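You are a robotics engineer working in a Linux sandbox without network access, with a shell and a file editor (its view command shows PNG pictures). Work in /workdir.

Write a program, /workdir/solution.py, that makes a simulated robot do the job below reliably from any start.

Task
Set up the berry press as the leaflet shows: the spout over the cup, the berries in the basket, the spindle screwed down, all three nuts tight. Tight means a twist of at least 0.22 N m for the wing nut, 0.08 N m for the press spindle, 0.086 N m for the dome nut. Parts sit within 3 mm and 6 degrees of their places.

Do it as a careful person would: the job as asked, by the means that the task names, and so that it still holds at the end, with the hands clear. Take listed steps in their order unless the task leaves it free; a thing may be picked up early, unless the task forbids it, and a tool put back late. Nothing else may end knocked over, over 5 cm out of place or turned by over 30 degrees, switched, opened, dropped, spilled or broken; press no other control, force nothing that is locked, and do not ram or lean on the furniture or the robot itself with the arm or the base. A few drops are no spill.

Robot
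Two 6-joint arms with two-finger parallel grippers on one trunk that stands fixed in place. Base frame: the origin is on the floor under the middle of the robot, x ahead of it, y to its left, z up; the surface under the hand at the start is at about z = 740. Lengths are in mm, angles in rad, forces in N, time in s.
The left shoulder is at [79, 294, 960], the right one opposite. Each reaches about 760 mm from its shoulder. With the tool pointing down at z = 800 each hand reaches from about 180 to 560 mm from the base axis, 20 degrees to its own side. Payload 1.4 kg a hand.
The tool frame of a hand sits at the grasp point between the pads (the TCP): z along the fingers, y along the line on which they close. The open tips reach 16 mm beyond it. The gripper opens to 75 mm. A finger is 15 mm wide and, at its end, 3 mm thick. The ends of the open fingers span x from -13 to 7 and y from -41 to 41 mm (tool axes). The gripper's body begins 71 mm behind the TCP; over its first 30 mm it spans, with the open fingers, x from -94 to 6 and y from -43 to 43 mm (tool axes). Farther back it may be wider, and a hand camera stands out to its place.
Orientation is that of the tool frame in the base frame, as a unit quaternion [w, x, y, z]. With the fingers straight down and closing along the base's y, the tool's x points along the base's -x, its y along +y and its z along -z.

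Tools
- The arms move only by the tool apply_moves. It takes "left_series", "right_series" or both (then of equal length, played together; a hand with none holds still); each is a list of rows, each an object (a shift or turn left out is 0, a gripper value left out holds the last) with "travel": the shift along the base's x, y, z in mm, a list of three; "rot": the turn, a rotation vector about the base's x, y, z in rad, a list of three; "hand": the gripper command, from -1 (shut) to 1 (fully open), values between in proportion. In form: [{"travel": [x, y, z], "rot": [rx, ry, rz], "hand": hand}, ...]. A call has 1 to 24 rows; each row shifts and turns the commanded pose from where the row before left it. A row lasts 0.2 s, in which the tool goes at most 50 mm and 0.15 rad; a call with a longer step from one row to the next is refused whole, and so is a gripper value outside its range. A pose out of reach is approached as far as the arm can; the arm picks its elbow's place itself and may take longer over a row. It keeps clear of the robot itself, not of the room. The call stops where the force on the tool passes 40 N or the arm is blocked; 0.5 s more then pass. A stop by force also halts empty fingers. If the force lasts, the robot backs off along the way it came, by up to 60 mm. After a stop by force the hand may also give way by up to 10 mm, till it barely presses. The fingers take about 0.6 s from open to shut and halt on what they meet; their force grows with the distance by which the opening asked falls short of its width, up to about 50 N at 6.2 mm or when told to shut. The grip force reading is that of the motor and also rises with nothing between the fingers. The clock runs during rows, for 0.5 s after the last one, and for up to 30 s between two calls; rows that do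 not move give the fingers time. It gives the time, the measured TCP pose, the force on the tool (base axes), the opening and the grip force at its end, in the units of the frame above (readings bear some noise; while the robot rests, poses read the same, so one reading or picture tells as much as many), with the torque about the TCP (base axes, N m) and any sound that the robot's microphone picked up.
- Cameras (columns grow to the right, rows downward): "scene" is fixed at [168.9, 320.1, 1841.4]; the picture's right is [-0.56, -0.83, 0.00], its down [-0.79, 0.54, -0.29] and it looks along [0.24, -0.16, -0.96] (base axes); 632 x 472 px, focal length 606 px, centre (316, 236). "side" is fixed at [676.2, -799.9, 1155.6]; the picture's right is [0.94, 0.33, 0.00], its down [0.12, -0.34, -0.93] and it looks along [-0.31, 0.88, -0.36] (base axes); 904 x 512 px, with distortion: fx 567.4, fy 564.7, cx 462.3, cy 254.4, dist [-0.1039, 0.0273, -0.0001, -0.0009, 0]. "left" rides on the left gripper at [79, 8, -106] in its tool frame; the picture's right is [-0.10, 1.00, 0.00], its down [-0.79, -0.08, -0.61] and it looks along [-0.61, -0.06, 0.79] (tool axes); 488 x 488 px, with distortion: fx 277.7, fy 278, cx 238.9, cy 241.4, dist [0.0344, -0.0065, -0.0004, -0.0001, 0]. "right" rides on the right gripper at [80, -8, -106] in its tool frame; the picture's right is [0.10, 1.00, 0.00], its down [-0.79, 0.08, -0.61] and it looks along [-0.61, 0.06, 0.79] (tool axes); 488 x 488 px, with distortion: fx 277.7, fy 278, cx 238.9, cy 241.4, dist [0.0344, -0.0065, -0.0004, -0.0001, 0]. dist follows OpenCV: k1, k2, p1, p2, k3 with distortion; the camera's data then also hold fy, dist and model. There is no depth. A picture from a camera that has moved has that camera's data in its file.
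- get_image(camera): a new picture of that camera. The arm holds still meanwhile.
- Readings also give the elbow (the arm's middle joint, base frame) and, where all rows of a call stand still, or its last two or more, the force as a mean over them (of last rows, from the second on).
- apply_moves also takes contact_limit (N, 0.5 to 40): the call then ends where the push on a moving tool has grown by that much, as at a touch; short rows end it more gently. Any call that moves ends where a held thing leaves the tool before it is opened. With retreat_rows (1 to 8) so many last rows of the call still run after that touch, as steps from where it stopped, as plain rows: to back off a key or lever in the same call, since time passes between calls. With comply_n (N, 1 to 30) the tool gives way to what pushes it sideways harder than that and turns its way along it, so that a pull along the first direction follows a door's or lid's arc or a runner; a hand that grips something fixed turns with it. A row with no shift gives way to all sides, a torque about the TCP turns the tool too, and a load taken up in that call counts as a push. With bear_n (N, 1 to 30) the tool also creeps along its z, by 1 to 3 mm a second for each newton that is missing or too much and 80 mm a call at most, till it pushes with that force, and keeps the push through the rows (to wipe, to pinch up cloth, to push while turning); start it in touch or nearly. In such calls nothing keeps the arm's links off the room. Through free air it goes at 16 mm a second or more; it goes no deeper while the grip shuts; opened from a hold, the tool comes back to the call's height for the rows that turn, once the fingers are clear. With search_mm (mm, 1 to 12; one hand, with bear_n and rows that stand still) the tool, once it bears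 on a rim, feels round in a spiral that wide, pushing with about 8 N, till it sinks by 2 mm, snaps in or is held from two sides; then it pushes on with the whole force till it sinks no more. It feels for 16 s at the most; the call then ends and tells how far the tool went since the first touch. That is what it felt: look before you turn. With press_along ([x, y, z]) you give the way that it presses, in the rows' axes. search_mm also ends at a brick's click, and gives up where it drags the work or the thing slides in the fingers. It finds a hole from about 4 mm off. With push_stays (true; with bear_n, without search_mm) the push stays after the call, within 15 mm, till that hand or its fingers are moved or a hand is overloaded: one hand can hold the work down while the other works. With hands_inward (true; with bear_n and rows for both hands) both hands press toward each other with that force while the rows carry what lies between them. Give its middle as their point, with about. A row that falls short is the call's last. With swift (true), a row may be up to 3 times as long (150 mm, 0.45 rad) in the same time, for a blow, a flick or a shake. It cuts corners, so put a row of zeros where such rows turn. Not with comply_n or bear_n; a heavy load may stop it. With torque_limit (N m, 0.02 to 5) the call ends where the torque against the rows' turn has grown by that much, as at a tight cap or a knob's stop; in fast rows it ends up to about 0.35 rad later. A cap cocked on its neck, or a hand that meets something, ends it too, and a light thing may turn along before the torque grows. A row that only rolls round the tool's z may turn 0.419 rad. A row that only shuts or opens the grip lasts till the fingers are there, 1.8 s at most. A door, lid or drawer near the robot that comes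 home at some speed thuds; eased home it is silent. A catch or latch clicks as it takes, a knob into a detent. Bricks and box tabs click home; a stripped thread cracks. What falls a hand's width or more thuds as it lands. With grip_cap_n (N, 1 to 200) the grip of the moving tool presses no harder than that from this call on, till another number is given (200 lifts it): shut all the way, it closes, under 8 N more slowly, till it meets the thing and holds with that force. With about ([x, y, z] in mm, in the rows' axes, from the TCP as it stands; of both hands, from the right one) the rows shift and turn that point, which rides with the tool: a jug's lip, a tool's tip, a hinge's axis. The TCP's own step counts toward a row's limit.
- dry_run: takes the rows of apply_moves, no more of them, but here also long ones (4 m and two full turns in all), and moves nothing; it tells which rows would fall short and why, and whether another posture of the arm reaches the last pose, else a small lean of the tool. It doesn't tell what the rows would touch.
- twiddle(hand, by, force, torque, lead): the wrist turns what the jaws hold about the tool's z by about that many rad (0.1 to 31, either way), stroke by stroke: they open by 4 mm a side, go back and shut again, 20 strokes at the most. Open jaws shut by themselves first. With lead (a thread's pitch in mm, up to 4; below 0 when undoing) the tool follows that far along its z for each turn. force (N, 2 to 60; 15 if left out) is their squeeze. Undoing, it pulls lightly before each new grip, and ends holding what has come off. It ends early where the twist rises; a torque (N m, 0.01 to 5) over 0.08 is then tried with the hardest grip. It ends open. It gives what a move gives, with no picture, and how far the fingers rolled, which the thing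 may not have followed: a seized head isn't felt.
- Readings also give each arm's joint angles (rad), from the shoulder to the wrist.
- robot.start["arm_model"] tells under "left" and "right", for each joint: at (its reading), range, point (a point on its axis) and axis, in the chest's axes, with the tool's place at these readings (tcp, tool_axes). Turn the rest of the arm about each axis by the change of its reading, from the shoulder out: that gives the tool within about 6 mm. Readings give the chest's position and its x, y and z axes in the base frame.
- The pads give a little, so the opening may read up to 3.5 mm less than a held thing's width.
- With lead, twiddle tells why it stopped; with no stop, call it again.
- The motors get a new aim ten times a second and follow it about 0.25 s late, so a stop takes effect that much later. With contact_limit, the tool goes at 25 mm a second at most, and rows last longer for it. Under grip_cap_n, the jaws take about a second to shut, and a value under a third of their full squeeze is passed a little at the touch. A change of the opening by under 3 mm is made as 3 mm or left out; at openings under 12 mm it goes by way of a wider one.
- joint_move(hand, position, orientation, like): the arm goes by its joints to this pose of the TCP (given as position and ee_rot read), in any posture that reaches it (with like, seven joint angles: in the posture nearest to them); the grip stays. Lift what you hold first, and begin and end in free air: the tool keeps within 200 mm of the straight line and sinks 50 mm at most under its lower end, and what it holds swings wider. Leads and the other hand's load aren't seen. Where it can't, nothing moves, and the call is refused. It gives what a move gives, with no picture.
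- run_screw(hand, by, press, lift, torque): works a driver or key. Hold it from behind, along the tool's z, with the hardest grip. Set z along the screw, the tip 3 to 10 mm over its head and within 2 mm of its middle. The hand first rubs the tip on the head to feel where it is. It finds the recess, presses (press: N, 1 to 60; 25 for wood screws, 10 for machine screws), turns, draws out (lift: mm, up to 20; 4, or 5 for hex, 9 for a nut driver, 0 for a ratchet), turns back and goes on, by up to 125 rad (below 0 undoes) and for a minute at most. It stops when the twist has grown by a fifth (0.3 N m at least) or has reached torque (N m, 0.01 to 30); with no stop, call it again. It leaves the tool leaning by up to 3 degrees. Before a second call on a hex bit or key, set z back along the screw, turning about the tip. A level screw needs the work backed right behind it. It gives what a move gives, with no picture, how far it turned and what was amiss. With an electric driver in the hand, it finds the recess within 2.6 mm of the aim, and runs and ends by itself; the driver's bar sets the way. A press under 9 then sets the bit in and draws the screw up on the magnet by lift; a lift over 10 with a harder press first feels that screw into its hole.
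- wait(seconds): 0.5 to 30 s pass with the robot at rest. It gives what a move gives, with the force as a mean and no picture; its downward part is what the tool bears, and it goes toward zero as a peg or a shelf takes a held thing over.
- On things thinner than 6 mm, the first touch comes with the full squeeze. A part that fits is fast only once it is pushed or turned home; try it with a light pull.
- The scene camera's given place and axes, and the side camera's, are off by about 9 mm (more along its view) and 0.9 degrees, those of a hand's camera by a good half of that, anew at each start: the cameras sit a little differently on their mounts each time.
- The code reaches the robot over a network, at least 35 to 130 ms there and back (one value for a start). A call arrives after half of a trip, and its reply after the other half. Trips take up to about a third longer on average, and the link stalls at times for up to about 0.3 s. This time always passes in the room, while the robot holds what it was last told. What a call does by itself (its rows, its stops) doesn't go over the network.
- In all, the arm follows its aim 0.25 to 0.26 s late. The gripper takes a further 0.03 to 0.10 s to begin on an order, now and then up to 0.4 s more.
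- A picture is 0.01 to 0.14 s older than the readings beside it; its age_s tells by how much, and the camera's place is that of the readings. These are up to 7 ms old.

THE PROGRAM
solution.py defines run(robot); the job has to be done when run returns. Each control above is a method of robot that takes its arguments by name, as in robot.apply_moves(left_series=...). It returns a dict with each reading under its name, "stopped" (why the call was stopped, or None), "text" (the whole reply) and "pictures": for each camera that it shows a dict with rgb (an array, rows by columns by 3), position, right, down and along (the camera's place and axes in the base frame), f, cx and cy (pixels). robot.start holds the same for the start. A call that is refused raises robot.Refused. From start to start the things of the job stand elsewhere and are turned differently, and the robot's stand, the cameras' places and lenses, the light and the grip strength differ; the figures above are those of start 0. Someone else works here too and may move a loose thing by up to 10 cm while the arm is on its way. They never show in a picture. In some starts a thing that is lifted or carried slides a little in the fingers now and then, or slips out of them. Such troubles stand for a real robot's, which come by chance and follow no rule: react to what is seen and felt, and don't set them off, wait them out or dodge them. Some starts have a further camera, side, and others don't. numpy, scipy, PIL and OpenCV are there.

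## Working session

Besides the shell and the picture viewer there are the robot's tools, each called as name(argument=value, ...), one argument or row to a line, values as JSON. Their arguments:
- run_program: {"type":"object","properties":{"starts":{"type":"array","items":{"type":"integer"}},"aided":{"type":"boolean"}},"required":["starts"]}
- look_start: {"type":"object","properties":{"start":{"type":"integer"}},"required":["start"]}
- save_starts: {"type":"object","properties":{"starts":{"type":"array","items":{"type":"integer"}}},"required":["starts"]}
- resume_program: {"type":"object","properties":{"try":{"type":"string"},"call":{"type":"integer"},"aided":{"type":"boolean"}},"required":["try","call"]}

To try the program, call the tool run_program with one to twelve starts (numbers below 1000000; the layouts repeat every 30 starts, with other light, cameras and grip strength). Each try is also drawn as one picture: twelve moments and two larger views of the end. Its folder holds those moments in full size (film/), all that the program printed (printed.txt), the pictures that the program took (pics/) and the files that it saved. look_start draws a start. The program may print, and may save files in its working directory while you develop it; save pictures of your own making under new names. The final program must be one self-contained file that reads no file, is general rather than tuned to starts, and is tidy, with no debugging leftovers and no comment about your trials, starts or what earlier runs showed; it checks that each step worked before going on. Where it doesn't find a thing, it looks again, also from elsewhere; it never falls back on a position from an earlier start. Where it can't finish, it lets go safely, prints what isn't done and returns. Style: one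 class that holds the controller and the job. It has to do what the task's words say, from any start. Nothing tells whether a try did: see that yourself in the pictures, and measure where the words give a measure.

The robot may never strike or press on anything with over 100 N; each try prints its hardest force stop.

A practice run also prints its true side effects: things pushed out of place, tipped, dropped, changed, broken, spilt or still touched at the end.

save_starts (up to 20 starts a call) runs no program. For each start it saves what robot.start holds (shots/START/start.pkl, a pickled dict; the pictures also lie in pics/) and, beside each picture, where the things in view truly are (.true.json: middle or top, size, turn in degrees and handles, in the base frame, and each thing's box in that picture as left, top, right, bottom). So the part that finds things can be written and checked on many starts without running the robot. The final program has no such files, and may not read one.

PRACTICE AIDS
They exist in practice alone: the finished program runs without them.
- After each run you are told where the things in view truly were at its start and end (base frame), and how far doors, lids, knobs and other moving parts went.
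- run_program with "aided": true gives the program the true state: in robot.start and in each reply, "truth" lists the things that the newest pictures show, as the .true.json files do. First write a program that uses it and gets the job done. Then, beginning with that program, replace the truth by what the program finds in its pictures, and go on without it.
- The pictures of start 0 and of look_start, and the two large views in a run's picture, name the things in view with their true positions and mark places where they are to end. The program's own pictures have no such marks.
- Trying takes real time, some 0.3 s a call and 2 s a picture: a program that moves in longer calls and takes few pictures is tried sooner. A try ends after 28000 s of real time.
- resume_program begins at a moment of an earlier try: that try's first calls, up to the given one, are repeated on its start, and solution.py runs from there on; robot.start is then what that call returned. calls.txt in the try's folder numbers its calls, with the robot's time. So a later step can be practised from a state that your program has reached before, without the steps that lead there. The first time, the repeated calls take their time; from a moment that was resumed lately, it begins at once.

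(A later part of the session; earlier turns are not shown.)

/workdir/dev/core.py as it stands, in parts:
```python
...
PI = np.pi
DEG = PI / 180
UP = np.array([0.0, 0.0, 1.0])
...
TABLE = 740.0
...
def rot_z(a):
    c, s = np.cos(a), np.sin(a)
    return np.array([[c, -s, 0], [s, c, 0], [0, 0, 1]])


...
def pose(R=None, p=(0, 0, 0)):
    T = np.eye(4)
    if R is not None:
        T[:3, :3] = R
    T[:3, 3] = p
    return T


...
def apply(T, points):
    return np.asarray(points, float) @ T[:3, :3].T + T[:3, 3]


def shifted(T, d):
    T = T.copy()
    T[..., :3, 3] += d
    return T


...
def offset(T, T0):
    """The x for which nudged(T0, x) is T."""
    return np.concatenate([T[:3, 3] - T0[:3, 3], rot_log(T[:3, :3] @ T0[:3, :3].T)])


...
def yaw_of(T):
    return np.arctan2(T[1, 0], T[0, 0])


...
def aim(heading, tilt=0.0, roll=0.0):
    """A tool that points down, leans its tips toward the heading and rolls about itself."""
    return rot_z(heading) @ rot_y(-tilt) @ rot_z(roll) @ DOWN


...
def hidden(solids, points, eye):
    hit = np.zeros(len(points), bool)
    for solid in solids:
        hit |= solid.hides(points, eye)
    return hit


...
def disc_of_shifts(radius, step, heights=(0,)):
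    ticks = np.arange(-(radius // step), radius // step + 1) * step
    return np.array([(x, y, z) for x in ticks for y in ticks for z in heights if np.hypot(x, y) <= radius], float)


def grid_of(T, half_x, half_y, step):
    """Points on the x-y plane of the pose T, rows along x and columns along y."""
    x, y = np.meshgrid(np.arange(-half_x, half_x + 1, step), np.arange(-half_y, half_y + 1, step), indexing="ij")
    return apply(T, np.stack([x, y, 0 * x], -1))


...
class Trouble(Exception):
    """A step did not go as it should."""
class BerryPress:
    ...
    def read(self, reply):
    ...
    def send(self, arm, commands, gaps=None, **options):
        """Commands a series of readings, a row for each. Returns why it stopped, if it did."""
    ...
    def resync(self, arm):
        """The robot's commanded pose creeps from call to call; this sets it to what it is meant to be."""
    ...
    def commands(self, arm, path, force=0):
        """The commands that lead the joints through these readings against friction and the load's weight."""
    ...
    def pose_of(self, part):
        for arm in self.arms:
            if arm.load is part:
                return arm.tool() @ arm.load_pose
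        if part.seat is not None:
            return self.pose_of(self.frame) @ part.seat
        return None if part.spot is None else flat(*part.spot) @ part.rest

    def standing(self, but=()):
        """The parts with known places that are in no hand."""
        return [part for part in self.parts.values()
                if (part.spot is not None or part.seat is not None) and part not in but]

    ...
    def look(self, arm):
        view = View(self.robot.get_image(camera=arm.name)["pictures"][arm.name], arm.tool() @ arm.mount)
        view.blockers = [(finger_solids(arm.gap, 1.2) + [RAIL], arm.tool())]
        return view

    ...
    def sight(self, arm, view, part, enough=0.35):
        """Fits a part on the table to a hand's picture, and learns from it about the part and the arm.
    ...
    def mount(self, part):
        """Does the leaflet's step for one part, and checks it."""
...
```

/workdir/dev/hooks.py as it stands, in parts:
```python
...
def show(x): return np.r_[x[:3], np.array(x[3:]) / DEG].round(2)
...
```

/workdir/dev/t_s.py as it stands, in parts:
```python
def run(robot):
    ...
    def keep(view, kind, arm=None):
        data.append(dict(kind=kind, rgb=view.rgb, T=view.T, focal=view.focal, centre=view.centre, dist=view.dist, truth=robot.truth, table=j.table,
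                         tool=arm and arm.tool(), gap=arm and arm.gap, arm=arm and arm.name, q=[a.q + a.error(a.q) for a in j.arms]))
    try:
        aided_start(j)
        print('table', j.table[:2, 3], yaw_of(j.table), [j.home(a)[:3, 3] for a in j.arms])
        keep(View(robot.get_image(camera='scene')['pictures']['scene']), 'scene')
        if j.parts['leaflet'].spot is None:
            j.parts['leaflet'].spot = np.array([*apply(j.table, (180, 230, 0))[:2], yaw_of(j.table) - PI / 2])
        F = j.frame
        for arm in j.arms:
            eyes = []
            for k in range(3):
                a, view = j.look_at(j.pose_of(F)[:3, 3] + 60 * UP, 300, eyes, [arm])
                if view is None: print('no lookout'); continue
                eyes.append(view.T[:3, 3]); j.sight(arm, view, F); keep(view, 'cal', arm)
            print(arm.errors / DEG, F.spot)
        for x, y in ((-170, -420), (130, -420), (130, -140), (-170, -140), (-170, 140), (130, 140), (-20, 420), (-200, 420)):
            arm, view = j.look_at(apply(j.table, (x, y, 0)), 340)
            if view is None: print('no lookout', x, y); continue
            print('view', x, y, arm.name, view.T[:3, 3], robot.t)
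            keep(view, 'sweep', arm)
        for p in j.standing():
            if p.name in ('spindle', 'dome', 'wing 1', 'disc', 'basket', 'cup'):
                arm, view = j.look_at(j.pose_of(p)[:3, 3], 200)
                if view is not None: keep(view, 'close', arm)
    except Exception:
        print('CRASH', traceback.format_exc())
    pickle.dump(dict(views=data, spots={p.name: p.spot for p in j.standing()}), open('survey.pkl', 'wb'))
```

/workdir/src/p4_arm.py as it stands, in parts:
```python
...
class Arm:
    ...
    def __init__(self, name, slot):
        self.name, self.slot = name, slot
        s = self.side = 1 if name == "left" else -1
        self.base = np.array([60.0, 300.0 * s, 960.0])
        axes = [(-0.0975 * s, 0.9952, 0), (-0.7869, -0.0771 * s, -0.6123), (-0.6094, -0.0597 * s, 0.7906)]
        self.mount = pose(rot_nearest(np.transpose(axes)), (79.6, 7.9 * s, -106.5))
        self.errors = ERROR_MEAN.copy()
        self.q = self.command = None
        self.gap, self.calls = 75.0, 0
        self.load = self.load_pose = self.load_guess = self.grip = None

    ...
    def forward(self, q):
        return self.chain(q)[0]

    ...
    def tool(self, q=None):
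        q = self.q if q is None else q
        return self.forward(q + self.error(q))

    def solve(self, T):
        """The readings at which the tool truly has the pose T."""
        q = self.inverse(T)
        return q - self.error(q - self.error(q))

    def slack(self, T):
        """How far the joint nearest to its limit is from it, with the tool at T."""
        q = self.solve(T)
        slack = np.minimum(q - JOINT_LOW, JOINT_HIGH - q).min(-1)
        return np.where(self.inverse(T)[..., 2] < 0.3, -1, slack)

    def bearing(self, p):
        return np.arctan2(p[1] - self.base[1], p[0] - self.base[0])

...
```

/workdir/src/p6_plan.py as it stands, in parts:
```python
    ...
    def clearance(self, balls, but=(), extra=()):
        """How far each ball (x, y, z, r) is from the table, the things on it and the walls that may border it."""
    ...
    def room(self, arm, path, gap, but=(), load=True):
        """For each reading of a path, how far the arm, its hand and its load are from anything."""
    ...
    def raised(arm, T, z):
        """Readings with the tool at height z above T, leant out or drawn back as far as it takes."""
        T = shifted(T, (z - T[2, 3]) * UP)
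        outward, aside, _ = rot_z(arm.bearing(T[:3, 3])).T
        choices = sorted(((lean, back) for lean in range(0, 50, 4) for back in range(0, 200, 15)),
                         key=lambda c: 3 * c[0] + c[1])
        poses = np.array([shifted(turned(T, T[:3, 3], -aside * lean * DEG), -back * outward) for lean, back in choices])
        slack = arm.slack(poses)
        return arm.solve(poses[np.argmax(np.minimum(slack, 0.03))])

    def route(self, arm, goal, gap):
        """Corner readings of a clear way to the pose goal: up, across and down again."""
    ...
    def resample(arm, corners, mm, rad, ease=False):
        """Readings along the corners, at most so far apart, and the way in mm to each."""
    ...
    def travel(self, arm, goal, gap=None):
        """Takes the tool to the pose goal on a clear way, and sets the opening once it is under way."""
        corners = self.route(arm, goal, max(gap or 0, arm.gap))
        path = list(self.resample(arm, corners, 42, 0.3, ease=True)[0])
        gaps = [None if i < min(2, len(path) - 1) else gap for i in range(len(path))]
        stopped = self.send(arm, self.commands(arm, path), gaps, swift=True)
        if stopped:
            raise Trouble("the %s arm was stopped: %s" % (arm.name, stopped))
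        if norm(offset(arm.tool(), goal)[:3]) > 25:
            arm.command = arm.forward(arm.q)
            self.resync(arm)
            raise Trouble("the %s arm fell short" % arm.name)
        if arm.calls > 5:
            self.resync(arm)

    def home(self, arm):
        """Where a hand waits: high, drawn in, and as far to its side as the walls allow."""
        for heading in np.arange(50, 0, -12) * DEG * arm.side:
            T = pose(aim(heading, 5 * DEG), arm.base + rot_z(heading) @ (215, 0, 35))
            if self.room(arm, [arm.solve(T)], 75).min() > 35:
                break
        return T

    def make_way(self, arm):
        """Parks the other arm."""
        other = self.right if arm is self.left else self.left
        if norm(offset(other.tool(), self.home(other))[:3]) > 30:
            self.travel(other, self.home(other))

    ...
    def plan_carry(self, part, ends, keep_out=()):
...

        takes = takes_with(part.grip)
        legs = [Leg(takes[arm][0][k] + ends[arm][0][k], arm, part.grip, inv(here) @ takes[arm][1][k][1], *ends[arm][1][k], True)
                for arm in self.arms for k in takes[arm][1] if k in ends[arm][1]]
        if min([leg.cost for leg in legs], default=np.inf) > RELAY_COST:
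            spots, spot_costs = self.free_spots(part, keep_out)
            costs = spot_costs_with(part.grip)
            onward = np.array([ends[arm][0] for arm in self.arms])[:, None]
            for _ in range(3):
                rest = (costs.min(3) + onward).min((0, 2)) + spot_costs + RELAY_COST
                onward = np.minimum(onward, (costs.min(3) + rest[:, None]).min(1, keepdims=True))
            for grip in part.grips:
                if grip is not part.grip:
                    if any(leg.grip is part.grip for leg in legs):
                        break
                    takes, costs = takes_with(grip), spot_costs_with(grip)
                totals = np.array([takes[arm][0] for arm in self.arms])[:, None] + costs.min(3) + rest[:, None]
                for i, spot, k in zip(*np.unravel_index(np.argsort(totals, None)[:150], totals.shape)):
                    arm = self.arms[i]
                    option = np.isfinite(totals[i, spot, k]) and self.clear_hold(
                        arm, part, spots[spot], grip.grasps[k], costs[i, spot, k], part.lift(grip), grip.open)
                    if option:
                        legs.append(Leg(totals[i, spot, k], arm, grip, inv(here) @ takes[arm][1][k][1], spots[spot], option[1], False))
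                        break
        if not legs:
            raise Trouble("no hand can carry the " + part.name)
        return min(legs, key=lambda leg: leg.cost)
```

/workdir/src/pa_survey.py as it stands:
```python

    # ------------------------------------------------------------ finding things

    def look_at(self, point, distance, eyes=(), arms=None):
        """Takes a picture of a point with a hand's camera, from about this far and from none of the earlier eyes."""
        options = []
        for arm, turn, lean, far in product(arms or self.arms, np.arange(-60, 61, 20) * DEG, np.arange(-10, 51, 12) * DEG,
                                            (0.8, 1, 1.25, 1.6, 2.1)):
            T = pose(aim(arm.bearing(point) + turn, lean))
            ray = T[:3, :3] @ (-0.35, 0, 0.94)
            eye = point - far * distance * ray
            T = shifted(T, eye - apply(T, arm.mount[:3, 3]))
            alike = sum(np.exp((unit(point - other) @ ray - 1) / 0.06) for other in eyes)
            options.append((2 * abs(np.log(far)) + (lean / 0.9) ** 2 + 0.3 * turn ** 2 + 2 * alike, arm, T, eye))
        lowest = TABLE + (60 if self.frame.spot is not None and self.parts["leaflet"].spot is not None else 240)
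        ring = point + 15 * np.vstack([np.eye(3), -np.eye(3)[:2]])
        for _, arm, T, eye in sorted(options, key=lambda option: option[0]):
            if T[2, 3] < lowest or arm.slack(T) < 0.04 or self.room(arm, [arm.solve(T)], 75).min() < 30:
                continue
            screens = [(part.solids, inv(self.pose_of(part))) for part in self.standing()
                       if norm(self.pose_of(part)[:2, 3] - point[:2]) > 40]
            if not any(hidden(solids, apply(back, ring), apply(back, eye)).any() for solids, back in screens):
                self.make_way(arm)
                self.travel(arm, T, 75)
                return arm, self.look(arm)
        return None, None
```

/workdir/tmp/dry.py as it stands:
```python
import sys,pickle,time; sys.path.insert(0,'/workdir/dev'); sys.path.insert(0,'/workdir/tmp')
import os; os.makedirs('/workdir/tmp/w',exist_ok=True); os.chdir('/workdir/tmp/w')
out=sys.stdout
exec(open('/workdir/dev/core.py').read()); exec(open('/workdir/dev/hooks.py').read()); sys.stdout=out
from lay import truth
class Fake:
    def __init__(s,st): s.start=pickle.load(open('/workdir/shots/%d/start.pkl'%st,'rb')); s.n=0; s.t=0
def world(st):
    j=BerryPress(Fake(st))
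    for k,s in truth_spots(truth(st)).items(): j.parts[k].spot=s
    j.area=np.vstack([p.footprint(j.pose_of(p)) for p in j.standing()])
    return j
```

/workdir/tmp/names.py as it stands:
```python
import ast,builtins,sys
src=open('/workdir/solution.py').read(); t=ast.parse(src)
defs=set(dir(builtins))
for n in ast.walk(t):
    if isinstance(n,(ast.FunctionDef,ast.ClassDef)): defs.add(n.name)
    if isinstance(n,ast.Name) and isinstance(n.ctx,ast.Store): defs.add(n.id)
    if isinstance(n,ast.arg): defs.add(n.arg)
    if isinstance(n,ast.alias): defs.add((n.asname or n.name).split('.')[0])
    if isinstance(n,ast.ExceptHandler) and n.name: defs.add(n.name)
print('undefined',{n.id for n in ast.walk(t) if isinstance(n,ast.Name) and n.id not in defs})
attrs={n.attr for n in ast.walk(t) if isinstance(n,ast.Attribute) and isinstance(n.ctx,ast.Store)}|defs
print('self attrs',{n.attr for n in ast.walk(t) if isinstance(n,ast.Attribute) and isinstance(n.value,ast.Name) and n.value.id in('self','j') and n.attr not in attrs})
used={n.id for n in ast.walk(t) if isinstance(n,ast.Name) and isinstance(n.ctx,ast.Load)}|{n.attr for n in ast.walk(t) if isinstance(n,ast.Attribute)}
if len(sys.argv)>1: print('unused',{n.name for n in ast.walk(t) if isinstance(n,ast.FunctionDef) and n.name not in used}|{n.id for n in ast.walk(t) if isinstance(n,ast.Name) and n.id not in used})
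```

```bash
cd /workdir && python3 - <<'E'
p='src/p6_plan.py'; s=open(p).read()
s=s.replace('''for lean in range(0, 50, 4) for back''','''for lean in range(0, 50, 3) for back''')
s=s.replace('''np.minimum(slack, 0.03))])''','''np.minimum(slack, 0.15))])''')
a=s.index('        corners = self.route(arm, goal, max(gap'); b=s.index('    def home(')
s=s[:a]+'''        for _ in range(3):
            corners = self.route(arm, goal, max(gap or 0, arm.gap))
            path = list(self.resample(arm, corners, 42, 0.3, ease=True)[0])
            gaps = [None if i < min(2, len(path) - 1) else gap for i in range(len(path))]
            stopped = self.send(arm, self.commands(arm, path), gaps, swift=True)
            if stopped:
                raise Trouble("the %s arm was stopped: %s" % (arm.name, stopped))
            there = norm(offset(arm.tool(), goal) * (1, 1, 1, 200, 200, 200)) < 22
            if not there:
                print("   fell short", show(offset(arm.tool(), goal)), arm.q)
                arm.command = arm.forward(arm.q)
            if arm.calls > 5 or not there:
                self.resync(arm)
            if there:
                return
        raise Trouble("the %s arm fell short" % arm.name)

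'''+s[b:]
open(p,'w').write(s)

p='src/p4_arm.py'; s=open(p).read()
s=s.replace('''    def bearing(self, p):''','''    def lookouts(self):
        """A coarse grid of the tool's poses from which its camera may look at the table."""
        poses = np.array([pose(aim((bearing + turn) * DEG, lean * DEG), self.base + rot_z(bearing * DEG) @ (reach, 0, z))
                          for bearing in range(-90, 91, 15) for reach in range(190, 560, 60) for z in (-120, -50, 25, 90)
                          for lean in (-25, -10, 5, 20, 35) for turn in (-40, 0, 40)])
        return poses[self.slack(poses) > 0.15]

    def bearing(self, p):''')
open(p,'w').write(s)

open('src/pa_survey.py','w').write('''
    # ------------------------------------------------------------ finding things

    @staticmethod
    def prospects(cameras, points):
        """How likely each of these hand cameras is to make out a thing at each of the points."""
        rays = points - cameras[:, None, :3, 3]
        x, y, z = np.moveaxis(rays @ cameras[:, :3, :3], -1, 0)
        beside_fingers = (np.abs(x) < 0.72 * z) & (y < -0.12 * z) | (np.abs(x) < 0.15 * z) & (y < 0.35 * z)
        distance = norm(rays, axis=2)
        return (beside_fingers & (y > -0.72 * z)) * np.clip(1.1 - distance / 1000, 0, 1) * np.sqrt(np.abs(rays[..., 2]) / distance)

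    def look_for(self, points, chances, eyes, arms=None):
        """Takes the picture that is likeliest to show a thing that has these chances to be at the points.

        Adds the camera's place to eyes, keeps away from those there, and lowers the chances of what it shows.
        """
        tall = [part for part in self.standing() if part.top > 60]
        lowest = TABLE + (90 if {"frame", "leaflet"} <= {part.name for part in tall} else 240)
        options = []
        for arm in arms or self.arms:
            tools = arm.views[arm.views[:, 2, 3] > lowest]
            cameras = tools @ arm.mount
            shown = self.prospects(cameras, points)
            fresh = np.prod([1 - 0.9 * np.exp(-(norm(cameras[:, :3, 3] - eye, axis=1) / 120) ** 2) for eye in eyes], 0)
            fresh = fresh * np.ones(len(tools)) * (1 - norm(tools[:, :3, 3] - arm.tool()[:3, 3], axis=1) / 3000)
            options += zip(shown @ chances * fresh, fresh, [arm] * len(tools), tools, shown)
        best = (0,)
        for hope, fresh, arm, T, shown in sorted(options, key=lambda option: -option[0]):
            if hope < 1.15 * best[0] or hope == 0:
                break
            if self.room(arm, [arm.solve(T)], 75).min() < 35:
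                continue
            eye = apply(T, arm.mount[:3, 3])
            for part in tall:
                back = inv(self.pose_of(part))
                local = apply(back, points)
                behind = hidden(part.solids, local, apply(back, eye))
                shown = shown * ~(behind & (norm(local, axis=1).max() > part.size))
            best = max(best, (shown @ chances * fresh, arm, T, shown, eye), key=lambda option: option[0])
        if len(best) == 1:
            raise Trouble("no hand can look there")
        _, arm, T, shown, eye = best
        eyes.append(eye)
        chances *= 1 - shown
        self.make_way(arm)
        self.travel(arm, T, 75)
        return arm, self.look(arm)
''')
p='src/p4_arm.py'; s=open(p).read()
s=s.replace('''        self.q = self.command = None
''','''        self.views = self.lookouts()
        self.q = self.command = None
''')
open(p,'w').write(s)
s=open('dev/t_s.py').read()
a=s.index("        F = j.frame"); b=s.index("    except Exception")
s=s[:a]+'''        F = j.frame
        for arm in j.arms:
            eyes = []
            for k in range(3):
                pts = apply(j.pose_of(F), [(-80, 0, 160), (80, 0, 160), (-80, 0, 20), (80, 0, 20), (0, -90, 15), (0, 0, 55)])
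                a, view = j.look_for(pts, np.ones(6), eyes, [arm])
                j.sight(arm, view, F); keep(view, 'cal', arm); print('cal', arm.name, arm.q)
            print(arm.errors / DEG, F.spot)
        pts = grid_of(shifted(j.table, 12 * UP), 285, 570, 30).reshape(-1, 3)
        ch = 1.0 * (j.clearance(np.c_[pts, np.zeros(len(pts))], [p for p in j.standing() if p.name not in ('frame', 'leaflet')]) > 5)
        ch *= np.clip((760 - np.min([norm(pts[:, :2] - a.base[:2], axis=1) for a in j.arms], 0)) / 100, 0.05, 1); tot = ch.sum(); eyes = []
        for k in range(9):
            arm, view = j.look_for(pts, ch, eyes)
            print('view', arm.name, view.T[:3, 3], robot.t, ch.sum() / tot)
            keep(view, 'sweep', arm)
        for p in j.standing():
            if p.name in ('spindle', 'dome', 'wing 1', 'basket'):
                arm, view = j.look_for(j.pose_of(p)[:3, 3] + disc_of_shifts(30, 15) + 12 * UP, np.ones(13), [])
                keep(view, 'close', arm)
'''+s[b:]
open('dev/t_s.py','w').write(s)
E
python3 dev/build.py dev/t_s.py && python3 tmp/names.py && cat > tmp/t2.py <<'E'
exec(open('/workdir/tmp/dry.py').read())
for st in (1,8,22):
    t=time.time(); j=world(st); print(len(j.left.views), time.time()-t)
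    if j.parts['leaflet'].spot is None: j.parts['leaflet'].spot = np.array([*apply(j.table, (180, 230, 0))[:2], yaw_of(j.table) - PI / 2])
    def tv(arm,T,gap=None):
        c=j.route(arm,T,75); arm.q=c[-1]
    j.travel=tv; j.look=lambda a:None
    pts = grid_of(shifted(j.table, 12 * UP), 285, 570, 30).reshape(-1, 3)
    ch = 1.0 * (j.clearance(np.c_[pts, np.zeros(len(pts))], [p for p in j.standing() if p.name not in ('frame', 'leaflet')]) > 5)
    ch *= np.clip((760 - np.min([norm(pts[:, :2] - a.base[:2], axis=1) for a in j.arms], 0)) / 100, 0.05, 1); tot = ch.sum(); eyes = []
    for k in range(9):
        t=time.time(); arm,_=j.look_for(pts,ch,eyes); print(arm.name,arm.tool()[:3,3],arm.q,round(ch.sum()/tot,2),round(time.time()-t,1))
E
python3 tmp/t2.py
```

```text
undefined set()
self attrs set()
2847 2.3836941719055176
left [ 370.  300. 1050.] [-0.    0.02  1.52  1.25  1.57 -0.  ] 0.81 0.4
left [109.18 483.53 985.  ] [-1.31 -0.23  1.99  1.29  1.57  0.  ] 0.64 0.2
right [ 171.29  115.35 1050.  ] [1.41 0.35 1.17 1.16 1.99 0.7 ] 0.51 0.3
left [155.76 657.39 985.  ] [-1.31  0.48  1.19  1.38  1.57  0.  ] 0.43 0.2
right [ 279.2  -80.8 1050. ] [ 0.79 -0.23  1.81  0.94  1.57 -0.  ] 0.35 0.3
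right [ 406.48   46.48 1050.  ] [ 0.7   0.68  0.65  1.34  1.15 -0.68] 0.29 0.3
right [ 475.35 -188.71  985.  ] [ 0.16  0.31  1.49  0.88  1.15 -0.7 ] 0.25 0.3
left [155.   464.54 910.  ] [-0.79 -0.59  2.56  0.79  2.06  0.86] 0.21 0.4
left [475.35 411.29 910.  ] [-0.24  0.5   1.45  0.91  1.8   0.69] 0.18 0.4
2847 2.6530489921569824
right [ 250. -300.  985.] [ 0.   -0.74  2.34  0.93  1.57  0.  ] 0.79 0.7
left [250. 300. 985.] [-0.   -0.74  2.34  0.93  1.57 -0.  ] 0.6 0.3
right [ 359.44 -380.23 1050.  ] [-0.3   0.06  1.47  1.34  1.34 -0.7 ] 0.49 0.3
left [ 359.44  219.77 1050.  ] [0.3  0.06 1.47 1.34 1.8  0.7 ] 0.38 0.3
right [ 359.44 -219.77 1050.  ] [0.3  0.06 1.47 1.34 1.8  0.7 ] 0.31 0.4
left [ 359.44  380.23 1050.  ] [-0.3   0.06  1.47  1.34  1.34 -0.7 ] 0.25 0.5
right [ 475.35 -188.71  985.  ] [ 0.24  0.5   1.15  1.21  1.34 -0.69] 0.21 0.4
left [ 194.35  434.35 1050.  ] [-1.04 -0.53  1.97  1.32  1.08 -0.86] 0.18 0.5
right [ 194.35 -434.35 1050.  ] [-1.04 -0.53  1.97  1.32  1.08 -0.86] 0.15 0.3
2847 2.7393441200256348
right [ 276.51 -425.   1050.  ] [-0.57 -0.17  1.68  1.36  1.34 -0.71] 0.79 0.5
left [ 301.48  235.3  1050.  ] [ 0.26 -0.2   1.72  1.27  1.57 -0.  ] 0.59 0.4
right [ 194.35 -165.65 1050.  ] [ 1.04 -0.53  1.97  1.32  2.06  0.86] 0.48 0.4
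left [224.54 395.   985.  ] [-0.78 -0.6   2.26  1.09  1.08 -0.86] 0.39 0.5
right [ 370. -300. 1050.] [0.03 0.06 1.47 1.34 1.8  0.7 ] 0.31 0.4
right [406.48  46.48 985.  ] [ 0.79  0.45  1.32  0.76  1.57 -0.  ] 0.26 0.4
left [ 245.    -20.43 1050.  ] [1.16 0.1  1.48 1.11 2.   0.72] 0.22 0.4
right [ 533.3  -426.82  985.  ] [-0.26  0.8   0.66  1.32  1.57  0.  ] 0.18 0.4
left [ 359.44  380.23 1050.  ] [-0.3   0.06  1.47  1.34  1.34 -0.7 ] 0.15 0.5
```

run_program(
  starts=[31,35,37,40,44,45,46,47,51,55,58,59],
  aided=true,
)

```text
start 31: the program ran to its end; ended at 91 s after 52 calls; force stops 0; side effects: none; picture: runs/044_start31/film.png
truly, at the start (base frame, mm): berry press frame middle [388.0, 328.0, 830.0], turned -34.0 degrees; enamel juice cup middle [431.0, 530.0, 757.0], turned 21.0 degrees; spouted juice pan middle [210.0, 476.0, 750.0], turned -176.0 degrees; grooved drain disc middle [8.0, 528.0, 745.0], turned 61.0 degrees; perforated press basket middle [193.0, 705.0, 774.0], turned 21.0 degrees; muslin berry parcel middle [120.0, 571.0, 761.0], turned -9.0 degrees; pressing plate middle [346.0, 101.0, 756.0], turned -149.0 degrees; press yoke middle [684.0, 191.0, 750.0], turned -32.0 degrees; cross handle middle [599.0, 143.0, 745.0], turned -49.0 degrees; wing nut middle [787.0, 359.0, 750.0], turned 35.0 degrees; wing nut middle [477.0, 37.0, 750.0], turned -112.0 degrees; press spindle middle [630.0, 503.0, 751.0], turned 114.0 degrees; dome nut middle [616.0, -67.0, 750.0], turned -160.0 degrees; leaflet middle [430.0, 742.0, 873.0], turned -45.0 degrees
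truly, at the end (base frame, mm): berry press frame middle [388.0, 328.0, 830.0], turned -34.0 degrees; enamel juice cup middle [431.0, 530.0, 757.0], turned 21.0 degrees; spouted juice pan middle [210.0, 476.0, 750.0], turned -176.0 degrees; grooved drain disc middle [8.0, 528.0, 745.0], turned 61.0 degrees; perforated press basket middle [193.0, 705.0, 774.0], turned 21.0 degrees; muslin berry parcel middle [120.0, 571.0, 761.0], turned -9.0 degrees; pressing plate middle [346.0, 101.0, 756.0], turned -149.0 degrees; press yoke middle [684.0, 191.0, 750.0], turned -32.0 degrees; cross handle middle [599.0, 143.0, 745.0], turned -49.0 degrees; wing nut middle [787.0, 359.0, 750.0], turned 35.0 degrees; wing nut middle [477.0, 37.0, 750.0], turned -112.0 degrees; press spindle middle [630.0, 503.0, 751.0], turned 114.0 degrees; dome nut middle [616.0, -67.0, 750.0], turned -160.0 degrees; leaflet middle [430.0, 742.0, 873.0], turned -45.0 degrees

start 35: the program ran to its end; ended at 106 s after 61 calls; force stops 0; side effects: none; picture: runs/044_start35/film.png
truly, at the start (base frame, mm): berry press frame middle [396.0, 73.0, 830.0], turned 22.0 degrees; enamel juice cup middle [252.0, 350.0, 757.0], turned -45.0 degrees; spouted juice pan middle [386.0, 298.0, 750.0], turned -99.0 degrees; grooved drain disc middle [209.0, 75.0, 745.0], turned -50.0 degrees; perforated press basket middle [449.0, 420.0, 774.0], turned 164.0 degrees; muslin berry parcel middle [398.0, 511.0, 761.0], turned -61.0 degrees; pressing plate middle [218.0, -265.0, 756.0], turned -132.0 degrees; press yoke middle [642.0, -202.0, 750.0], turned 20.0 degrees; cross handle middle [284.0, -158.0, 745.0], turned 113.0 degrees; wing nut middle [616.0, -68.0, 750.0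], turned 72.0 degrees; wing nut middle [301.0, -400.0, 750.0], turned 69.0 degrees; press spindle middle [208.0, -16.0, 751.0], turned 133.0 degrees; dome nut middle [381.0, -276.0, 750.0], turned 105.0 degrees; spindle holder middle [395.0, -110.0, 753.0], turned -90.0 degrees; leaflet middle [675.0, 336.0, 873.0], turned -90.0 degrees
truly, at the end (base frame, mm): berry press frame middle [396.0, 73.0, 830.0], turned 22.0 degrees; enamel juice cup middle [252.0, 350.0, 757.0], turned -45.0 degrees; spouted juice pan middle [386.0, 298.0, 750.0], turned -99.0 degrees; grooved drain disc middle [209.0, 75.0, 745.0], turned -50.0 degrees; perforated press basket middle [449.0, 420.0, 774.0], turned 164.0 degrees; muslin berry parcel middle [398.0, 511.0, 761.0], turned -61.0 degrees; pressing plate middle [218.0, -265.0, 756.0], turned -132.0 degrees; press yoke middle [642.0, -202.0, 750.0], turned 20.0 degrees; cross handle middle [284.0, -158.0, 745.0], turned 113.0 degrees; wing nut middle [616.0, -68.0, 750.0], turned 72.0 degrees; wing nut middle [301.0, -400.0, 750.0], turned 69.0 degrees; press spindle middle [208.0, -16.0, 751.0], turned 133.0 degrees; dome nut middle [381.0, -276.0, 750.0], turned 105.0 degrees; spindle holder middle [395.0, -110.0, 753.0], turned -90.0 degrees

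start 37: the program ran to its end; ended at 128 s after 65 calls; force stops 0; side effects: none; picture: runs/044_start37/film.png
truly, at the start (base frame, mm): berry press frame middle [472.0, 69.0, 830.0], turned 31.0 degrees; enamel juice cup middle [309.0, 309.0, 757.0], turned 147.0 degrees; spouted juice pan middle [433.0, 310.0, 750.0], turned 11.0 degrees; grooved drain disc middle [367.0, 475.0, 745.0], turned 99.0 degrees; perforated press basket middle [507.0, 547.0, 774.0], turned -111.0 degrees; muslin berry parcel middle [451.0, 437.0, 761.0], turned -104.0 degrees; pressing plate middle [346.0, -134.0, 756.0], turned -158.0 degrees; press yoke middle [665.0, -239.0, 750.0], turned 175.0 degrees; cross handle middle [435.0, -439.0, 745.0], turned 77.0 degrees; wing nut middle [296.0, 103.0, 750.0], turned 156.0 degrees; wing nut middle [336.0, -295.0, 750.0], turned 86.0 degrees; press spindle middle [715.0, -57.0, 751.0], turned 52.0 degrees; dome nut middle [238.0, -348.0, 750.0], turned -20.0 degrees; spindle holder middle [445.0, -110.0, 753.0], turned -90.0 degrees
truly, at the end (base frame, mm): berry press frame middle [472.0, 69.0, 830.0], turned 31.0 degrees; enamel juice cup middle [309.0, 309.0, 757.0], turned 147.0 degrees; spouted juice pan middle [433.0, 310.0, 750.0], turned 11.0 degrees; grooved drain disc middle [367.0, 475.0, 745.0], turned 99.0 degrees; perforated press basket middle [507.0, 547.0, 774.0], turned -111.0 degrees; muslin berry parcel middle [451.0, 437.0, 761.0], turned -104.0 degrees; pressing plate middle [346.0, -134.0, 756.0], turned -158.0 degrees; press yoke middle [665.0, -239.0, 750.0], turned 175.0 degrees; cross handle middle [435.0, -439.0, 745.0], turned 77.0 degrees; wing nut middle [296.0,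 103.0, 750.0], turned 156.0 degrees; wing nut middle [336.0, -295.0, 750.0], turned 86.0 degrees; press spindle middle [715.0, -57.0, 751.0], turned 52.0 degrees; dome nut middle [238.0, -348.0, 750.0], turned -20.0 degrees; spindle holder middle [445.0, -110.0, 753.0], turned -90.0 degrees

start 40: the program ran to its end; ended at 123 s after 63 calls; force stops 0; side effects: none; picture: runs/044_start40/film.png
truly, at the start (base frame, mm): berry press frame middle [644.0, -134.0, 830.0], turned 24.0 degrees; enamel juice cup middle [254.0, 367.0, 757.0], turned -26.0 degrees; spouted juice pan middle [422.0, 198.0, 750.0], turned -72.0 degrees; grooved drain disc middle [275.0, 199.0, 745.0], turned 22.0 degrees; perforated press basket middle [477.0, 416.0, 774.0], turned 72.0 degrees; muslin berry parcel middle [396.0, 388.0, 761.0], turned -103.0 degrees; pressing plate middle [329.0, 46.0, 756.0], turned -161.0 degrees; press yoke middle [442.0, -395.0, 750.0], turned -173.0 degrees; cross handle middle [449.0, -242.0, 745.0], turned 173.0 degrees; wing nut middle [315.0, -255.0, 750.0], turned -130.0 degrees; wing nut middle [271.0, -318.0, 750.0], turned 97.0 degrees; press spindle middle [423.0, -16.0, 751.0], turned 66.0 degrees; dome nut middle [273.0, -129.0, 750.0], turned 167.0 degrees; spindle holder middle [445.0, -110.0, 753.0], turned -90.0 degrees; leaflet middle [694.0, 378.0, 873.0], turned -81.0 degrees
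truly, at the end (base frame, mm): berry press frame middle [644.0, -134.0, 830.0], turned 24.0 degrees; enamel juice cup middle [254.0, 367.0, 757.0], turned -26.0 degrees; spouted juice pan middle [422.0, 198.0, 750.0], turned -72.0 degrees; grooved drain disc middle [275.0, 199.0, 745.0], turned 22.0 degrees; perforated press basket middle [477.0, 416.0, 774.0], turned 72.0 degrees; muslin berry parcel middle [396.0, 388.0, 761.0], turned -103.0 degrees; pressing plate middle [329.0, 46.0, 756.0], turned -161.0 degrees; press yoke middle [442.0, -395.0, 750.0], turned -173.0 degrees; cross handle middle [449.0, -242.0, 745.0], turned 173.0 degrees; wing nut middle [315.0, -255.0, 750.0], turned -130.0 degrees; wing nut middle [271.0, -318.0, 750.0], turned 97.0 degrees; press spindle middle [423.0, -16.0, 751.0], turned 66.0 degrees; dome nut middle [273.0, -129.0, 750.0], turned 167.0 degrees; spindle holder middle [445.0, -110.0, 753.0], turned -90.0 degrees

start 44: the program ran to its end; ended at 112 s after 62 calls; force stops 0; side effects: none; picture: runs/044_start44/film.png
truly, at the start (base frame, mm): berry press frame middle [529.0, 124.0, 830.0], turned -94.0 degrees; enamel juice cup middle [505.0, 563.0, 757.0], turned -126.0 degrees; spouted juice pan middle [582.0, 352.0, 750.0], turned -153.0 degrees; grooved drain disc middle [386.0, 389.0, 745.0], turned 142.0 degrees; perforated press basket middle [661.0, 482.0, 774.0], turned -92.0 degrees; muslin berry parcel middle [397.0, 488.0, 761.0], turned -122.0 degrees; pressing plate middle [373.0, 128.0, 756.0], turned -123.0 degrees; press yoke middle [693.0, -44.0, 750.0], turned 12.0 degrees; cross handle middle [701.0, -198.0, 745.0], turned -38.0 degrees; wing nut middle [430.0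, -284.0, 750.0], turned -47.0 degrees; wing nut middle [359.0, -145.0, 750.0], turned 98.0 degrees; press spindle middle [594.0, -212.0, 751.0], turned -105.0 degrees; dome nut middle [463.0, -144.0, 750.0], turned 161.0 degrees; spindle holder middle [545.0, -60.0, 753.0], turned -90.0 degrees
truly, at the end (base frame, mm): berry press frame middle [529.0, 124.0, 830.0], turned -94.0 degrees; enamel juice cup middle [505.0, 563.0, 757.0], turned -126.0 degrees; spouted juice pan middle [582.0, 352.0, 750.0], turned -153.0 degrees; grooved drain disc middle [386.0, 389.0, 745.0], turned 142.0 degrees; perforated press basket middle [661.0, 482.0, 774.0], turned -92.0 degrees; muslin berry parcel middle [397.0, 488.0, 761.0], turned -122.0 degrees; pressing plate middle [373.0, 128.0, 756.0], turned -123.0 degrees; press yoke middle [693.0, -44.0, 750.0], turned 12.0 degrees; cross handle middle [701.0, -198.0, 745.0], turned -38.0 degrees; wing nut middle [430.0, -284.0, 750.0], turned -47.0 degrees; wing nut middle [359.0, -145.0, 750.0], turned 98.0 degrees; press spindle middle [594.0, -212.0, 751.0], turned -105.0 degrees; dome nut middle [463.0, -144.0, 750.0], turned 161.0 degrees; spindle holder middle [545.0, -60.0, 753.0], turned -90.0 degrees

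start 45: the program ran to its end; ended at 111 s after 62 calls; force stops 0; side effects: none; picture: runs/044_start45/film.png
truly, at the start (base frame, mm): berry press frame middle [390.0, 112.0, 830.0], turned -179.0 degrees; enamel juice cup middle [331.0, 476.0, 757.0], turned 46.0 degrees; spouted juice pan middle [580.0, 214.0, 750.0], turned 88.0 degrees; grooved drain disc middle [600.0, 387.0, 745.0], turned 30.0 degrees; perforated press basket middle [382.0, 384.0, 774.0], turned -15.0 degrees; muslin berry parcel middle [577.0, 528.0, 761.0], turned -77.0 degrees; pressing plate middle [489.0, -327.0, 756.0], turned 177.0 degrees; press yoke middle [712.0, -33.0, 750.0], turned -107.0 degrees; cross handle middle [554.0, -182.0, 745.0], turned 172.0 degrees; wing nut middle [558.0, 67.0, 750.0], turned 84.0 degrees; wing nut middle [351.0, -114.0, 750.0], turned -124.0 degrees; press spindle middle [348.0, -235.0, 751.0], turned 126.0 degrees; dome nut middle [635.0, -108.0, 750.0], turned -90.0 degrees; spindle holder middle [495.0, -60.0, 753.0], turned -90.0 degrees
truly, at the end (base frame, mm): berry press frame middle [390.0, 112.0, 830.0], turned -179.0 degrees; enamel juice cup middle [331.0, 476.0, 757.0], turned 46.0 degrees; spouted juice pan middle [580.0, 214.0, 750.0], turned 88.0 degrees; grooved drain disc middle [600.0, 387.0, 745.0], turned 30.0 degrees; perforated press basket middle [382.0, 384.0, 774.0], turned -15.0 degrees; muslin berry parcel middle [577.0, 528.0, 761.0], turned -77.0 degrees; pressing plate middle [489.0, -327.0, 756.0], turned 177.0 degrees; press yoke middle [712.0, -33.0, 750.0], turned -107.0 degrees; cross handle middle [554.0, -182.0, 745.0], turned 172.0 degrees; wing nut middle [558.0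, 67.0, 750.0], turned 84.0 degrees; wing nut middle [351.0, -114.0, 750.0], turned -124.0 degrees; press spindle middle [348.0, -235.0, 751.0], turned 126.0 degrees; dome nut middle [635.0, -108.0, 750.0], turned -90.0 degrees; spindle holder middle [495.0, -60.0, 753.0], turned -90.0 degrees

start 46: the program ran to its end; ended at 124 s after 64 calls; force stops 0; side effects: none; picture: runs/044_start46/film.png
truly, at the start (base frame, mm): berry press frame middle [477.0, 45.0, 830.0], turned 173.0 degrees; enamel juice cup middle [352.0, 197.0, 757.0], turned 100.0 degrees; spouted juice pan middle [487.0, 260.0, 750.0], turned -92.0 degrees; grooved drain disc middle [329.0, 370.0, 745.0], turned 76.0 degrees; perforated press basket middle [581.0, 389.0, 774.0], turned -8.0 degrees; muslin berry parcel middle [460.0, 413.0, 761.0], turned -98.0 degrees; pressing plate middle [449.0, -467.0, 756.0], turned -83.0 degrees; press yoke middle [636.0, -319.0, 750.0], turned -52.0 degrees; cross handle middle [485.0, -256.0, 745.0], turned -84.0 degrees; wing nut middle [595.0, -144.0, 750.0], turned 74.0 degrees; wing nut middle [301.0, -84.0, 750.0], turned -57.0 degrees; press spindle middle [330.0, -318.0, 751.0], turned -152.0 degrees; dome nut middle [441.0, -334.0, 750.0], turned -178.0 degrees; spindle holder middle [495.0, -160.0, 753.0], turned -90.0 degrees
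truly, at the end (base frame, mm): berry press frame middle [477.0, 45.0, 830.0], turned 173.0 degrees; enamel juice cup middle [352.0, 197.0, 757.0], turned 100.0 degrees; spouted juice pan middle [487.0, 260.0, 750.0], turned -92.0 degrees; grooved drain disc middle [329.0, 370.0, 745.0], turned 76.0 degrees; perforated press basket middle [581.0, 389.0, 774.0], turned -8.0 degrees; muslin berry parcel middle [460.0, 413.0, 761.0], turned -98.0 degrees; pressing plate middle [449.0, -467.0, 756.0], turned -83.0 degrees; press yoke middle [636.0, -319.0, 750.0], turned -52.0 degrees; cross handle middle [485.0, -256.0, 745.0], turned -84.0 degrees; wing nut middle [595.0, -144.0, 750.0], turned 74.0 degrees; wing nut middle [301.0, -84.0, 750.0], turned -57.0 degrees; press spindle middle [330.0, -318.0, 751.0], turned -152.0 degrees; dome nut middle [441.0, -334.0, 750.0], turned -178.0 degrees; spindle holder middle [495.0, -160.0, 753.0], turned -90.0 degrees

start 47: the program ran to its end; ended at 107 s after 62 calls; force stops 0; side effects: none; picture: runs/044_start47/film.png
truly, at the start (base frame, mm): berry press frame middle [492.0, -21.0, 830.0], turned 9.0 degrees; enamel juice cup middle [382.0, 378.0, 757.0], turned 115.0 degrees; spouted juice pan middle [351.0, 215.0, 750.0], turned 130.0 degrees; grooved drain disc middle [301.0, 51.0, 745.0], turned 39.0 degrees; perforated press basket middle [529.0, 177.0, 774.0], turned 47.0 degrees; muslin berry parcel middle [474.0, 359.0, 761.0], turned -60.0 degrees; pressing plate middle [454.0, -314.0, 756.0], turned -47.0 degrees; press yoke middle [737.0, -178.0, 750.0], turned 47.0 degrees; cross handle middle [428.0, -491.0, 745.0], turned -49.0 degrees; wing nut middle [663.0,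 -24.0, 750.0], turned -151.0 degrees; wing nut middle [299.0, -210.0, 750.0], turned -134.0 degrees; press spindle middle [382.0, -210.0, 751.0], turned -146.0 degrees; dome nut middle [277.0, -419.0, 750.0], turned 56.0 degrees; spindle holder middle [495.0, -210.0, 753.0], turned -90.0 degrees
truly, at the end (base frame, mm): berry press frame middle [492.0, -21.0, 830.0], turned 9.0 degrees; enamel juice cup middle [382.0, 378.0, 757.0], turned 115.0 degrees; spouted juice pan middle [351.0, 215.0, 750.0], turned 130.0 degrees; grooved drain disc middle [301.0, 51.0, 745.0], turned 39.0 degrees; perforated press basket middle [529.0, 177.0, 774.0], turned 47.0 degrees; muslin berry parcel middle [474.0, 359.0, 761.0], turned -60.0 degrees; pressing plate middle [454.0, -314.0, 756.0], turned -47.0 degrees; press yoke middle [737.0, -178.0, 750.0], turned 47.0 degrees; cross handle middle [428.0, -491.0, 745.0], turned -49.0 degrees; wing nut middle [663.0, -24.0, 750.0], turned -151.0 degrees; wing nut middle [299.0, -210.0, 750.0], turned -134.0 degrees; press spindle middle [382.0, -210.0, 751.0], turned -146.0 degrees; dome nut middle [277.0, -419.0, 750.0], turned 56.0 degrees; spindle holder middle [495.0, -210.0, 753.0], turned -90.0 degrees

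start 51: the program ran to its end; ended at 126 s after 68 calls; force stops 0; side effects: none; picture: runs/044_start51/film.png
truly, at the start (base frame, mm): berry press frame middle [474.0, 144.0, 830.0], turned 2.0 degrees; enamel juice cup middle [364.0, 296.0, 757.0], turned -90.0 degrees; spouted juice pan middle [588.0, 421.0, 750.0], turned -92.0 degrees; grooved drain disc middle [543.0, 296.0, 745.0], turned -112.0 degrees; perforated press basket middle [359.0, 453.0, 774.0], turned 155.0 degrees; muslin berry parcel middle [566.0, 520.0, 761.0], turned -73.0 degrees; pressing plate middle [350.0, -238.0, 756.0], turned 111.0 degrees; press yoke middle [356.0, -74.0, 750.0], turned 106.0 degrees; cross handle middle [627.0, -238.0, 745.0], turned 30.0 degrees; wing nut middle [674.0, -115.0, 750.0], turned 78.0 degrees; wing nut middle [470.0, -363.0, 750.0], turned -89.0 degrees; press spindle middle [637.0, 153.0, 751.0], turned 166.0 degrees; dome nut middle [511.0, -217.0, 750.0], turned 42.0 degrees; spindle holder middle [495.0, -60.0, 753.0], turned -90.0 degrees
truly, at the end (base frame, mm): berry press frame middle [474.0, 144.0, 830.0], turned 2.0 degrees; enamel juice cup middle [364.0, 296.0, 757.0], turned -90.0 degrees; spouted juice pan middle [588.0, 421.0, 750.0], turned -92.0 degrees; grooved drain disc middle [543.0, 296.0, 745.0], turned -112.0 degrees; perforated press basket middle [359.0, 453.0, 774.0], turned 155.0 degrees; muslin berry parcel middle [566.0, 520.0, 761.0], turned -73.0 degrees; pressing plate middle [350.0, -238.0, 756.0], turned 111.0 degrees; press yoke middle [356.0, -74.0, 750.0], turned 106.0 degrees; cross handle middle [627.0, -238.0, 745.0], turned 30.0 degrees; wing nut middle [674.0, -115.0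, 750.0], turned 78.0 degrees; wing nut middle [470.0, -363.0, 750.0], turned -89.0 degrees; press spindle middle [637.0, 153.0, 751.0], turned 166.0 degrees; dome nut middle [511.0, -217.0, 750.0], turned 42.0 degrees; spindle holder middle [495.0, -60.0, 753.0], turned -90.0 degrees

start 55: the program ran to its end; ended at 110 s after 61 calls; force stops 0; side effects: none; picture: runs/044_start55/film.png
truly, at the start (base frame, mm): berry press frame middle [576.0, 84.0, 830.0], turned 155.0 degrees; enamel juice cup middle [273.0, 316.0, 757.0], turned -144.0 degrees; spouted juice pan middle [382.0, 469.0, 750.0], turned 15.0 degrees; grooved drain disc middle [262.0, 458.0, 745.0], turned -108.0 degrees; perforated press basket middle [461.0, 322.0, 774.0], turned -138.0 degrees; muslin berry parcel middle [430.0, 591.0, 761.0], turned -91.0 degrees; pressing plate middle [277.0, -230.0, 756.0], turned -20.0 degrees; press yoke middle [526.0, -187.0, 750.0], turned -9.0 degrees; cross handle middle [359.0, 160.0, 745.0], turned 131.0 degrees; wing nut middle [375.0, -83.0, 750.0], turned 127.0 degrees; wing nut middle [233.0, 229.0, 750.0], turned -100.0 degrees; press spindle middle [202.0, 124.0, 751.0], turned -172.0 degrees; dome nut middle [246.0, -8.0, 750.0], turned 12.0 degrees; spindle holder middle [395.0, 40.0, 753.0], turned -90.0 degrees
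truly, at the end (base frame, mm): berry press frame middle [576.0, 84.0, 830.0], turned 155.0 degrees; enamel juice cup middle [273.0, 316.0, 757.0], turned -144.0 degrees; spouted juice pan middle [382.0, 469.0, 750.0], turned 15.0 degrees; grooved drain disc middle [262.0, 458.0, 745.0], turned -108.0 degrees; perforated press basket middle [461.0, 322.0, 774.0], turned -138.0 degrees; muslin berry parcel middle [430.0, 591.0, 761.0], turned -91.0 degrees; pressing plate middle [277.0, -230.0, 756.0], turned -20.0 degrees; press yoke middle [526.0, -187.0, 750.0], turned -9.0 degrees; cross handle middle [359.0, 160.0, 745.0], turned 131.0 degrees; wing nut middle [375.0, -83.0, 750.0], turned 127.0 degrees; wing nut middle [233.0, 229.0, 750.0], turned -100.0 degrees; press spindle middle [202.0, 124.0, 751.0], turned -172.0 degrees; dome nut middle [246.0, -8.0, 750.0], turned 12.0 degrees; spindle holder middle [395.0, 40.0, 753.0], turned -90.0 degrees

start 58: the program ran to its end; ended at 132 s after 67 calls; force stops 0; side effects: none; picture: runs/044_start58/film.png
truly, at the start (base frame, mm): berry press frame middle [407.0, 27.0, 830.0], turned -72.0 degrees; enamel juice cup middle [235.0, 81.0, 757.0], turned -130.0 degrees; spouted juice pan middle [423.0, 237.0, 750.0], turned -78.0 degrees; grooved drain disc middle [518.0, 463.0, 745.0], turned -115.0 degrees; perforated press basket middle [274.0, 387.0, 774.0], turned 15.0 degrees; muslin berry parcel middle [380.0, 394.0, 761.0], turned -55.0 degrees; pressing plate middle [361.0, -286.0, 756.0], turned 172.0 degrees; press yoke middle [583.0, -175.0, 750.0], turned 164.0 degrees; cross handle middle [609.0, -298.0, 745.0], turned 126.0 degrees; wing nut middle [616.0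, -15.0, 750.0], turned 49.0 degrees; wing nut middle [471.0, -394.0, 750.0], turned -13.0 degrees; press spindle middle [354.0, -389.0, 751.0], turned -103.0 degrees; dome nut middle [287.0, -358.0, 750.0], turned 76.0 degrees; spindle holder middle [445.0, -160.0, 753.0], turned -90.0 degrees; leaflet middle [675.0, 307.0, 873.0], turned -90.0 degrees
truly, at the end (base frame, mm): berry press frame middle [407.0, 27.0, 830.0], turned -72.0 degrees; enamel juice cup middle [235.0, 81.0, 757.0], turned -130.0 degrees; spouted juice pan middle [423.0, 237.0, 750.0], turned -78.0 degrees; grooved drain disc middle [518.0, 463.0, 745.0], turned -115.0 degrees; perforated press basket middle [274.0, 387.0, 774.0], turned 15.0 degrees; muslin berry parcel middle [380.0, 394.0, 761.0], turned -55.0 degrees; pressing plate middle [361.0, -286.0, 756.0], turned 172.0 degrees; press yoke middle [583.0, -175.0, 750.0], turned 164.0 degrees; cross handle middle [609.0, -298.0, 745.0], turned 126.0 degrees; wing nut middle [616.0, -15.0, 750.0], turned 49.0 degrees; wing nut middle [471.0, -394.0, 750.0], turned -13.0 degrees; press spindle middle [354.0, -389.0, 751.0], turned -103.0 degrees; dome nut middle [287.0, -358.0, 750.0], turned 76.0 degrees; spindle holder middle [445.0, -160.0, 753.0], turned -90.0 degrees

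start 59: the program ran to its end; ended at 130 s after 64 calls; force stops 0; side effects: none; picture: runs/044_start59/film.png
truly, at the start (base frame, mm): berry press frame middle [574.0, -6.0, 830.0], turned -99.0 degrees; enamel juice cup middle [591.0, 438.0, 757.0], turned 113.0 degrees; spouted juice pan middle [590.0, 205.0, 750.0], turned 14.0 degrees; grooved drain disc middle [442.0, 376.0, 745.0], turned 157.0 degrees; perforated press basket middle [688.0, 339.0, 774.0], turned 171.0 degrees; muslin berry parcel middle [535.0, 342.0, 761.0], turned -58.0 degrees; pressing plate middle [511.0, -431.0, 756.0], turned 132.0 degrees; press yoke middle [680.0, -281.0, 750.0], turned 84.0 degrees; cross handle middle [411.0, -248.0, 745.0], turned -141.0 degrees; wing nut middle [406.0, -76.0, 750.0], turned 22.0 degrees; wing nut middle [514.0, -228.0, 750.0], turned -178.0 degrees; press spindle middle [727.0, 107.0, 751.0], turned 133.0 degrees; dome nut middle [522.0, -316.0, 750.0], turned -140.0 degrees
truly, at the end (base frame, mm): berry press frame middle [574.0, -6.0, 830.0], turned -99.0 degrees; enamel juice cup middle [591.0, 438.0, 757.0], turned 113.0 degrees; spouted juice pan middle [590.0, 205.0, 750.0], turned 14.0 degrees; grooved drain disc middle [442.0, 376.0, 745.0], turned 157.0 degrees; perforated press basket middle [688.0, 339.0, 774.0], turned 171.0 degrees; muslin berry parcel middle [535.0, 342.0, 761.0], turned -58.0 degrees; pressing plate middle [511.0, -431.0, 756.0], turned 132.0 degrees; press yoke middle [680.0, -281.0, 750.0], turned 84.0 degrees; cross handle middle [411.0, -248.0, 745.0], turned -141.0 degrees; wing nut middle [406.0, -76.0, 750.0], turned 22.0 degrees; wing nut middle [514.0, -228.0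, 750.0], turned -178.0 degrees; press spindle middle [727.0, 107.0, 751.0], turned 133.0 degrees; dome nut middle [522.0, -316.0, 750.0], turned -140.0 degrees; spindle holder middle [595.0, -210.0, 753.0], turned -90.0 degrees
```

```bash
cd /workdir; for s in runs/044*; do echo $s; grep -E 'unseen|CRASH|Trouble|!!|fell|Error' $s/out.txt; grep '^view' $s/out.txt | tail -1; done
```

```text
runs/044_start31
unseen ['holder']
   fell short [ 48.82 -12.2   -2.31  -3.51   0.91   1.52] [1.52 0.65 0.68 1.29 1.86 0.59]
   fell short [ 46.66 -11.68  -1.77  -3.34   1.08   1.59] [1.53 0.65 0.68 1.29 1.86 0.6 ]
   fell short [ 46.08 -11.56  -1.09  -3.18   1.     1.65] [1.53 0.65 0.68 1.29 1.86 0.6 ]
CRASH Traceback (most recent call last):
    raise Trouble("the %s arm fell short" % arm.name)
<run_path>.Trouble: the right arm fell short
view right [ 392.47 -210.55 1092.04] 83.7 0.27071827626619716
runs/044_start35
unseen []
view right [ 435.96 -309.89 1059.09] 87.1 0.21146419343450434
runs/044_start37
unseen ['leaflet']
view left [ 66.92 435.7  957.2 ] 104.8 0.20378360124872735
runs/044_start40
unseen []
view left [  12.32  193.49 1024.98] 104.6 0.20605115093089493
runs/044_start44
unseen ['leaflet']
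view right [ 143.16  -99.55 1033.04] 92.7 0.16427859274736836
runs/044_start45
unseen ['leaflet']
view left [ 389.09  412.54 1048.82] 92.8 0.17181469464034146
runs/044_start46
unseen ['leaflet']
view right [ 112.54 -424.28  948.22] 100.4 0.1881850415723404
runs/044_start47
unseen ['leaflet']
view left [  92.56   80.19 1028.66] 89.6 0.17005484272741112
runs/044_start51
unseen ['leaflet']
view right [ 394.42 -210.84 1025.81] 92.2 0.16334330075779654
runs/044_start55
unseen ['leaflet']
view right [242.81   9.04 951.54] 90.1 0.2406774092475346
runs/044_start58
unseen []
view right [ 292.96 -271.63  954.86] 108.3 0.20977982729668132
runs/044_start59
unseen ['holder', 'leaflet']
view left [  99.96  426.64 1092.95] 95.8 0.1469510145472101
```

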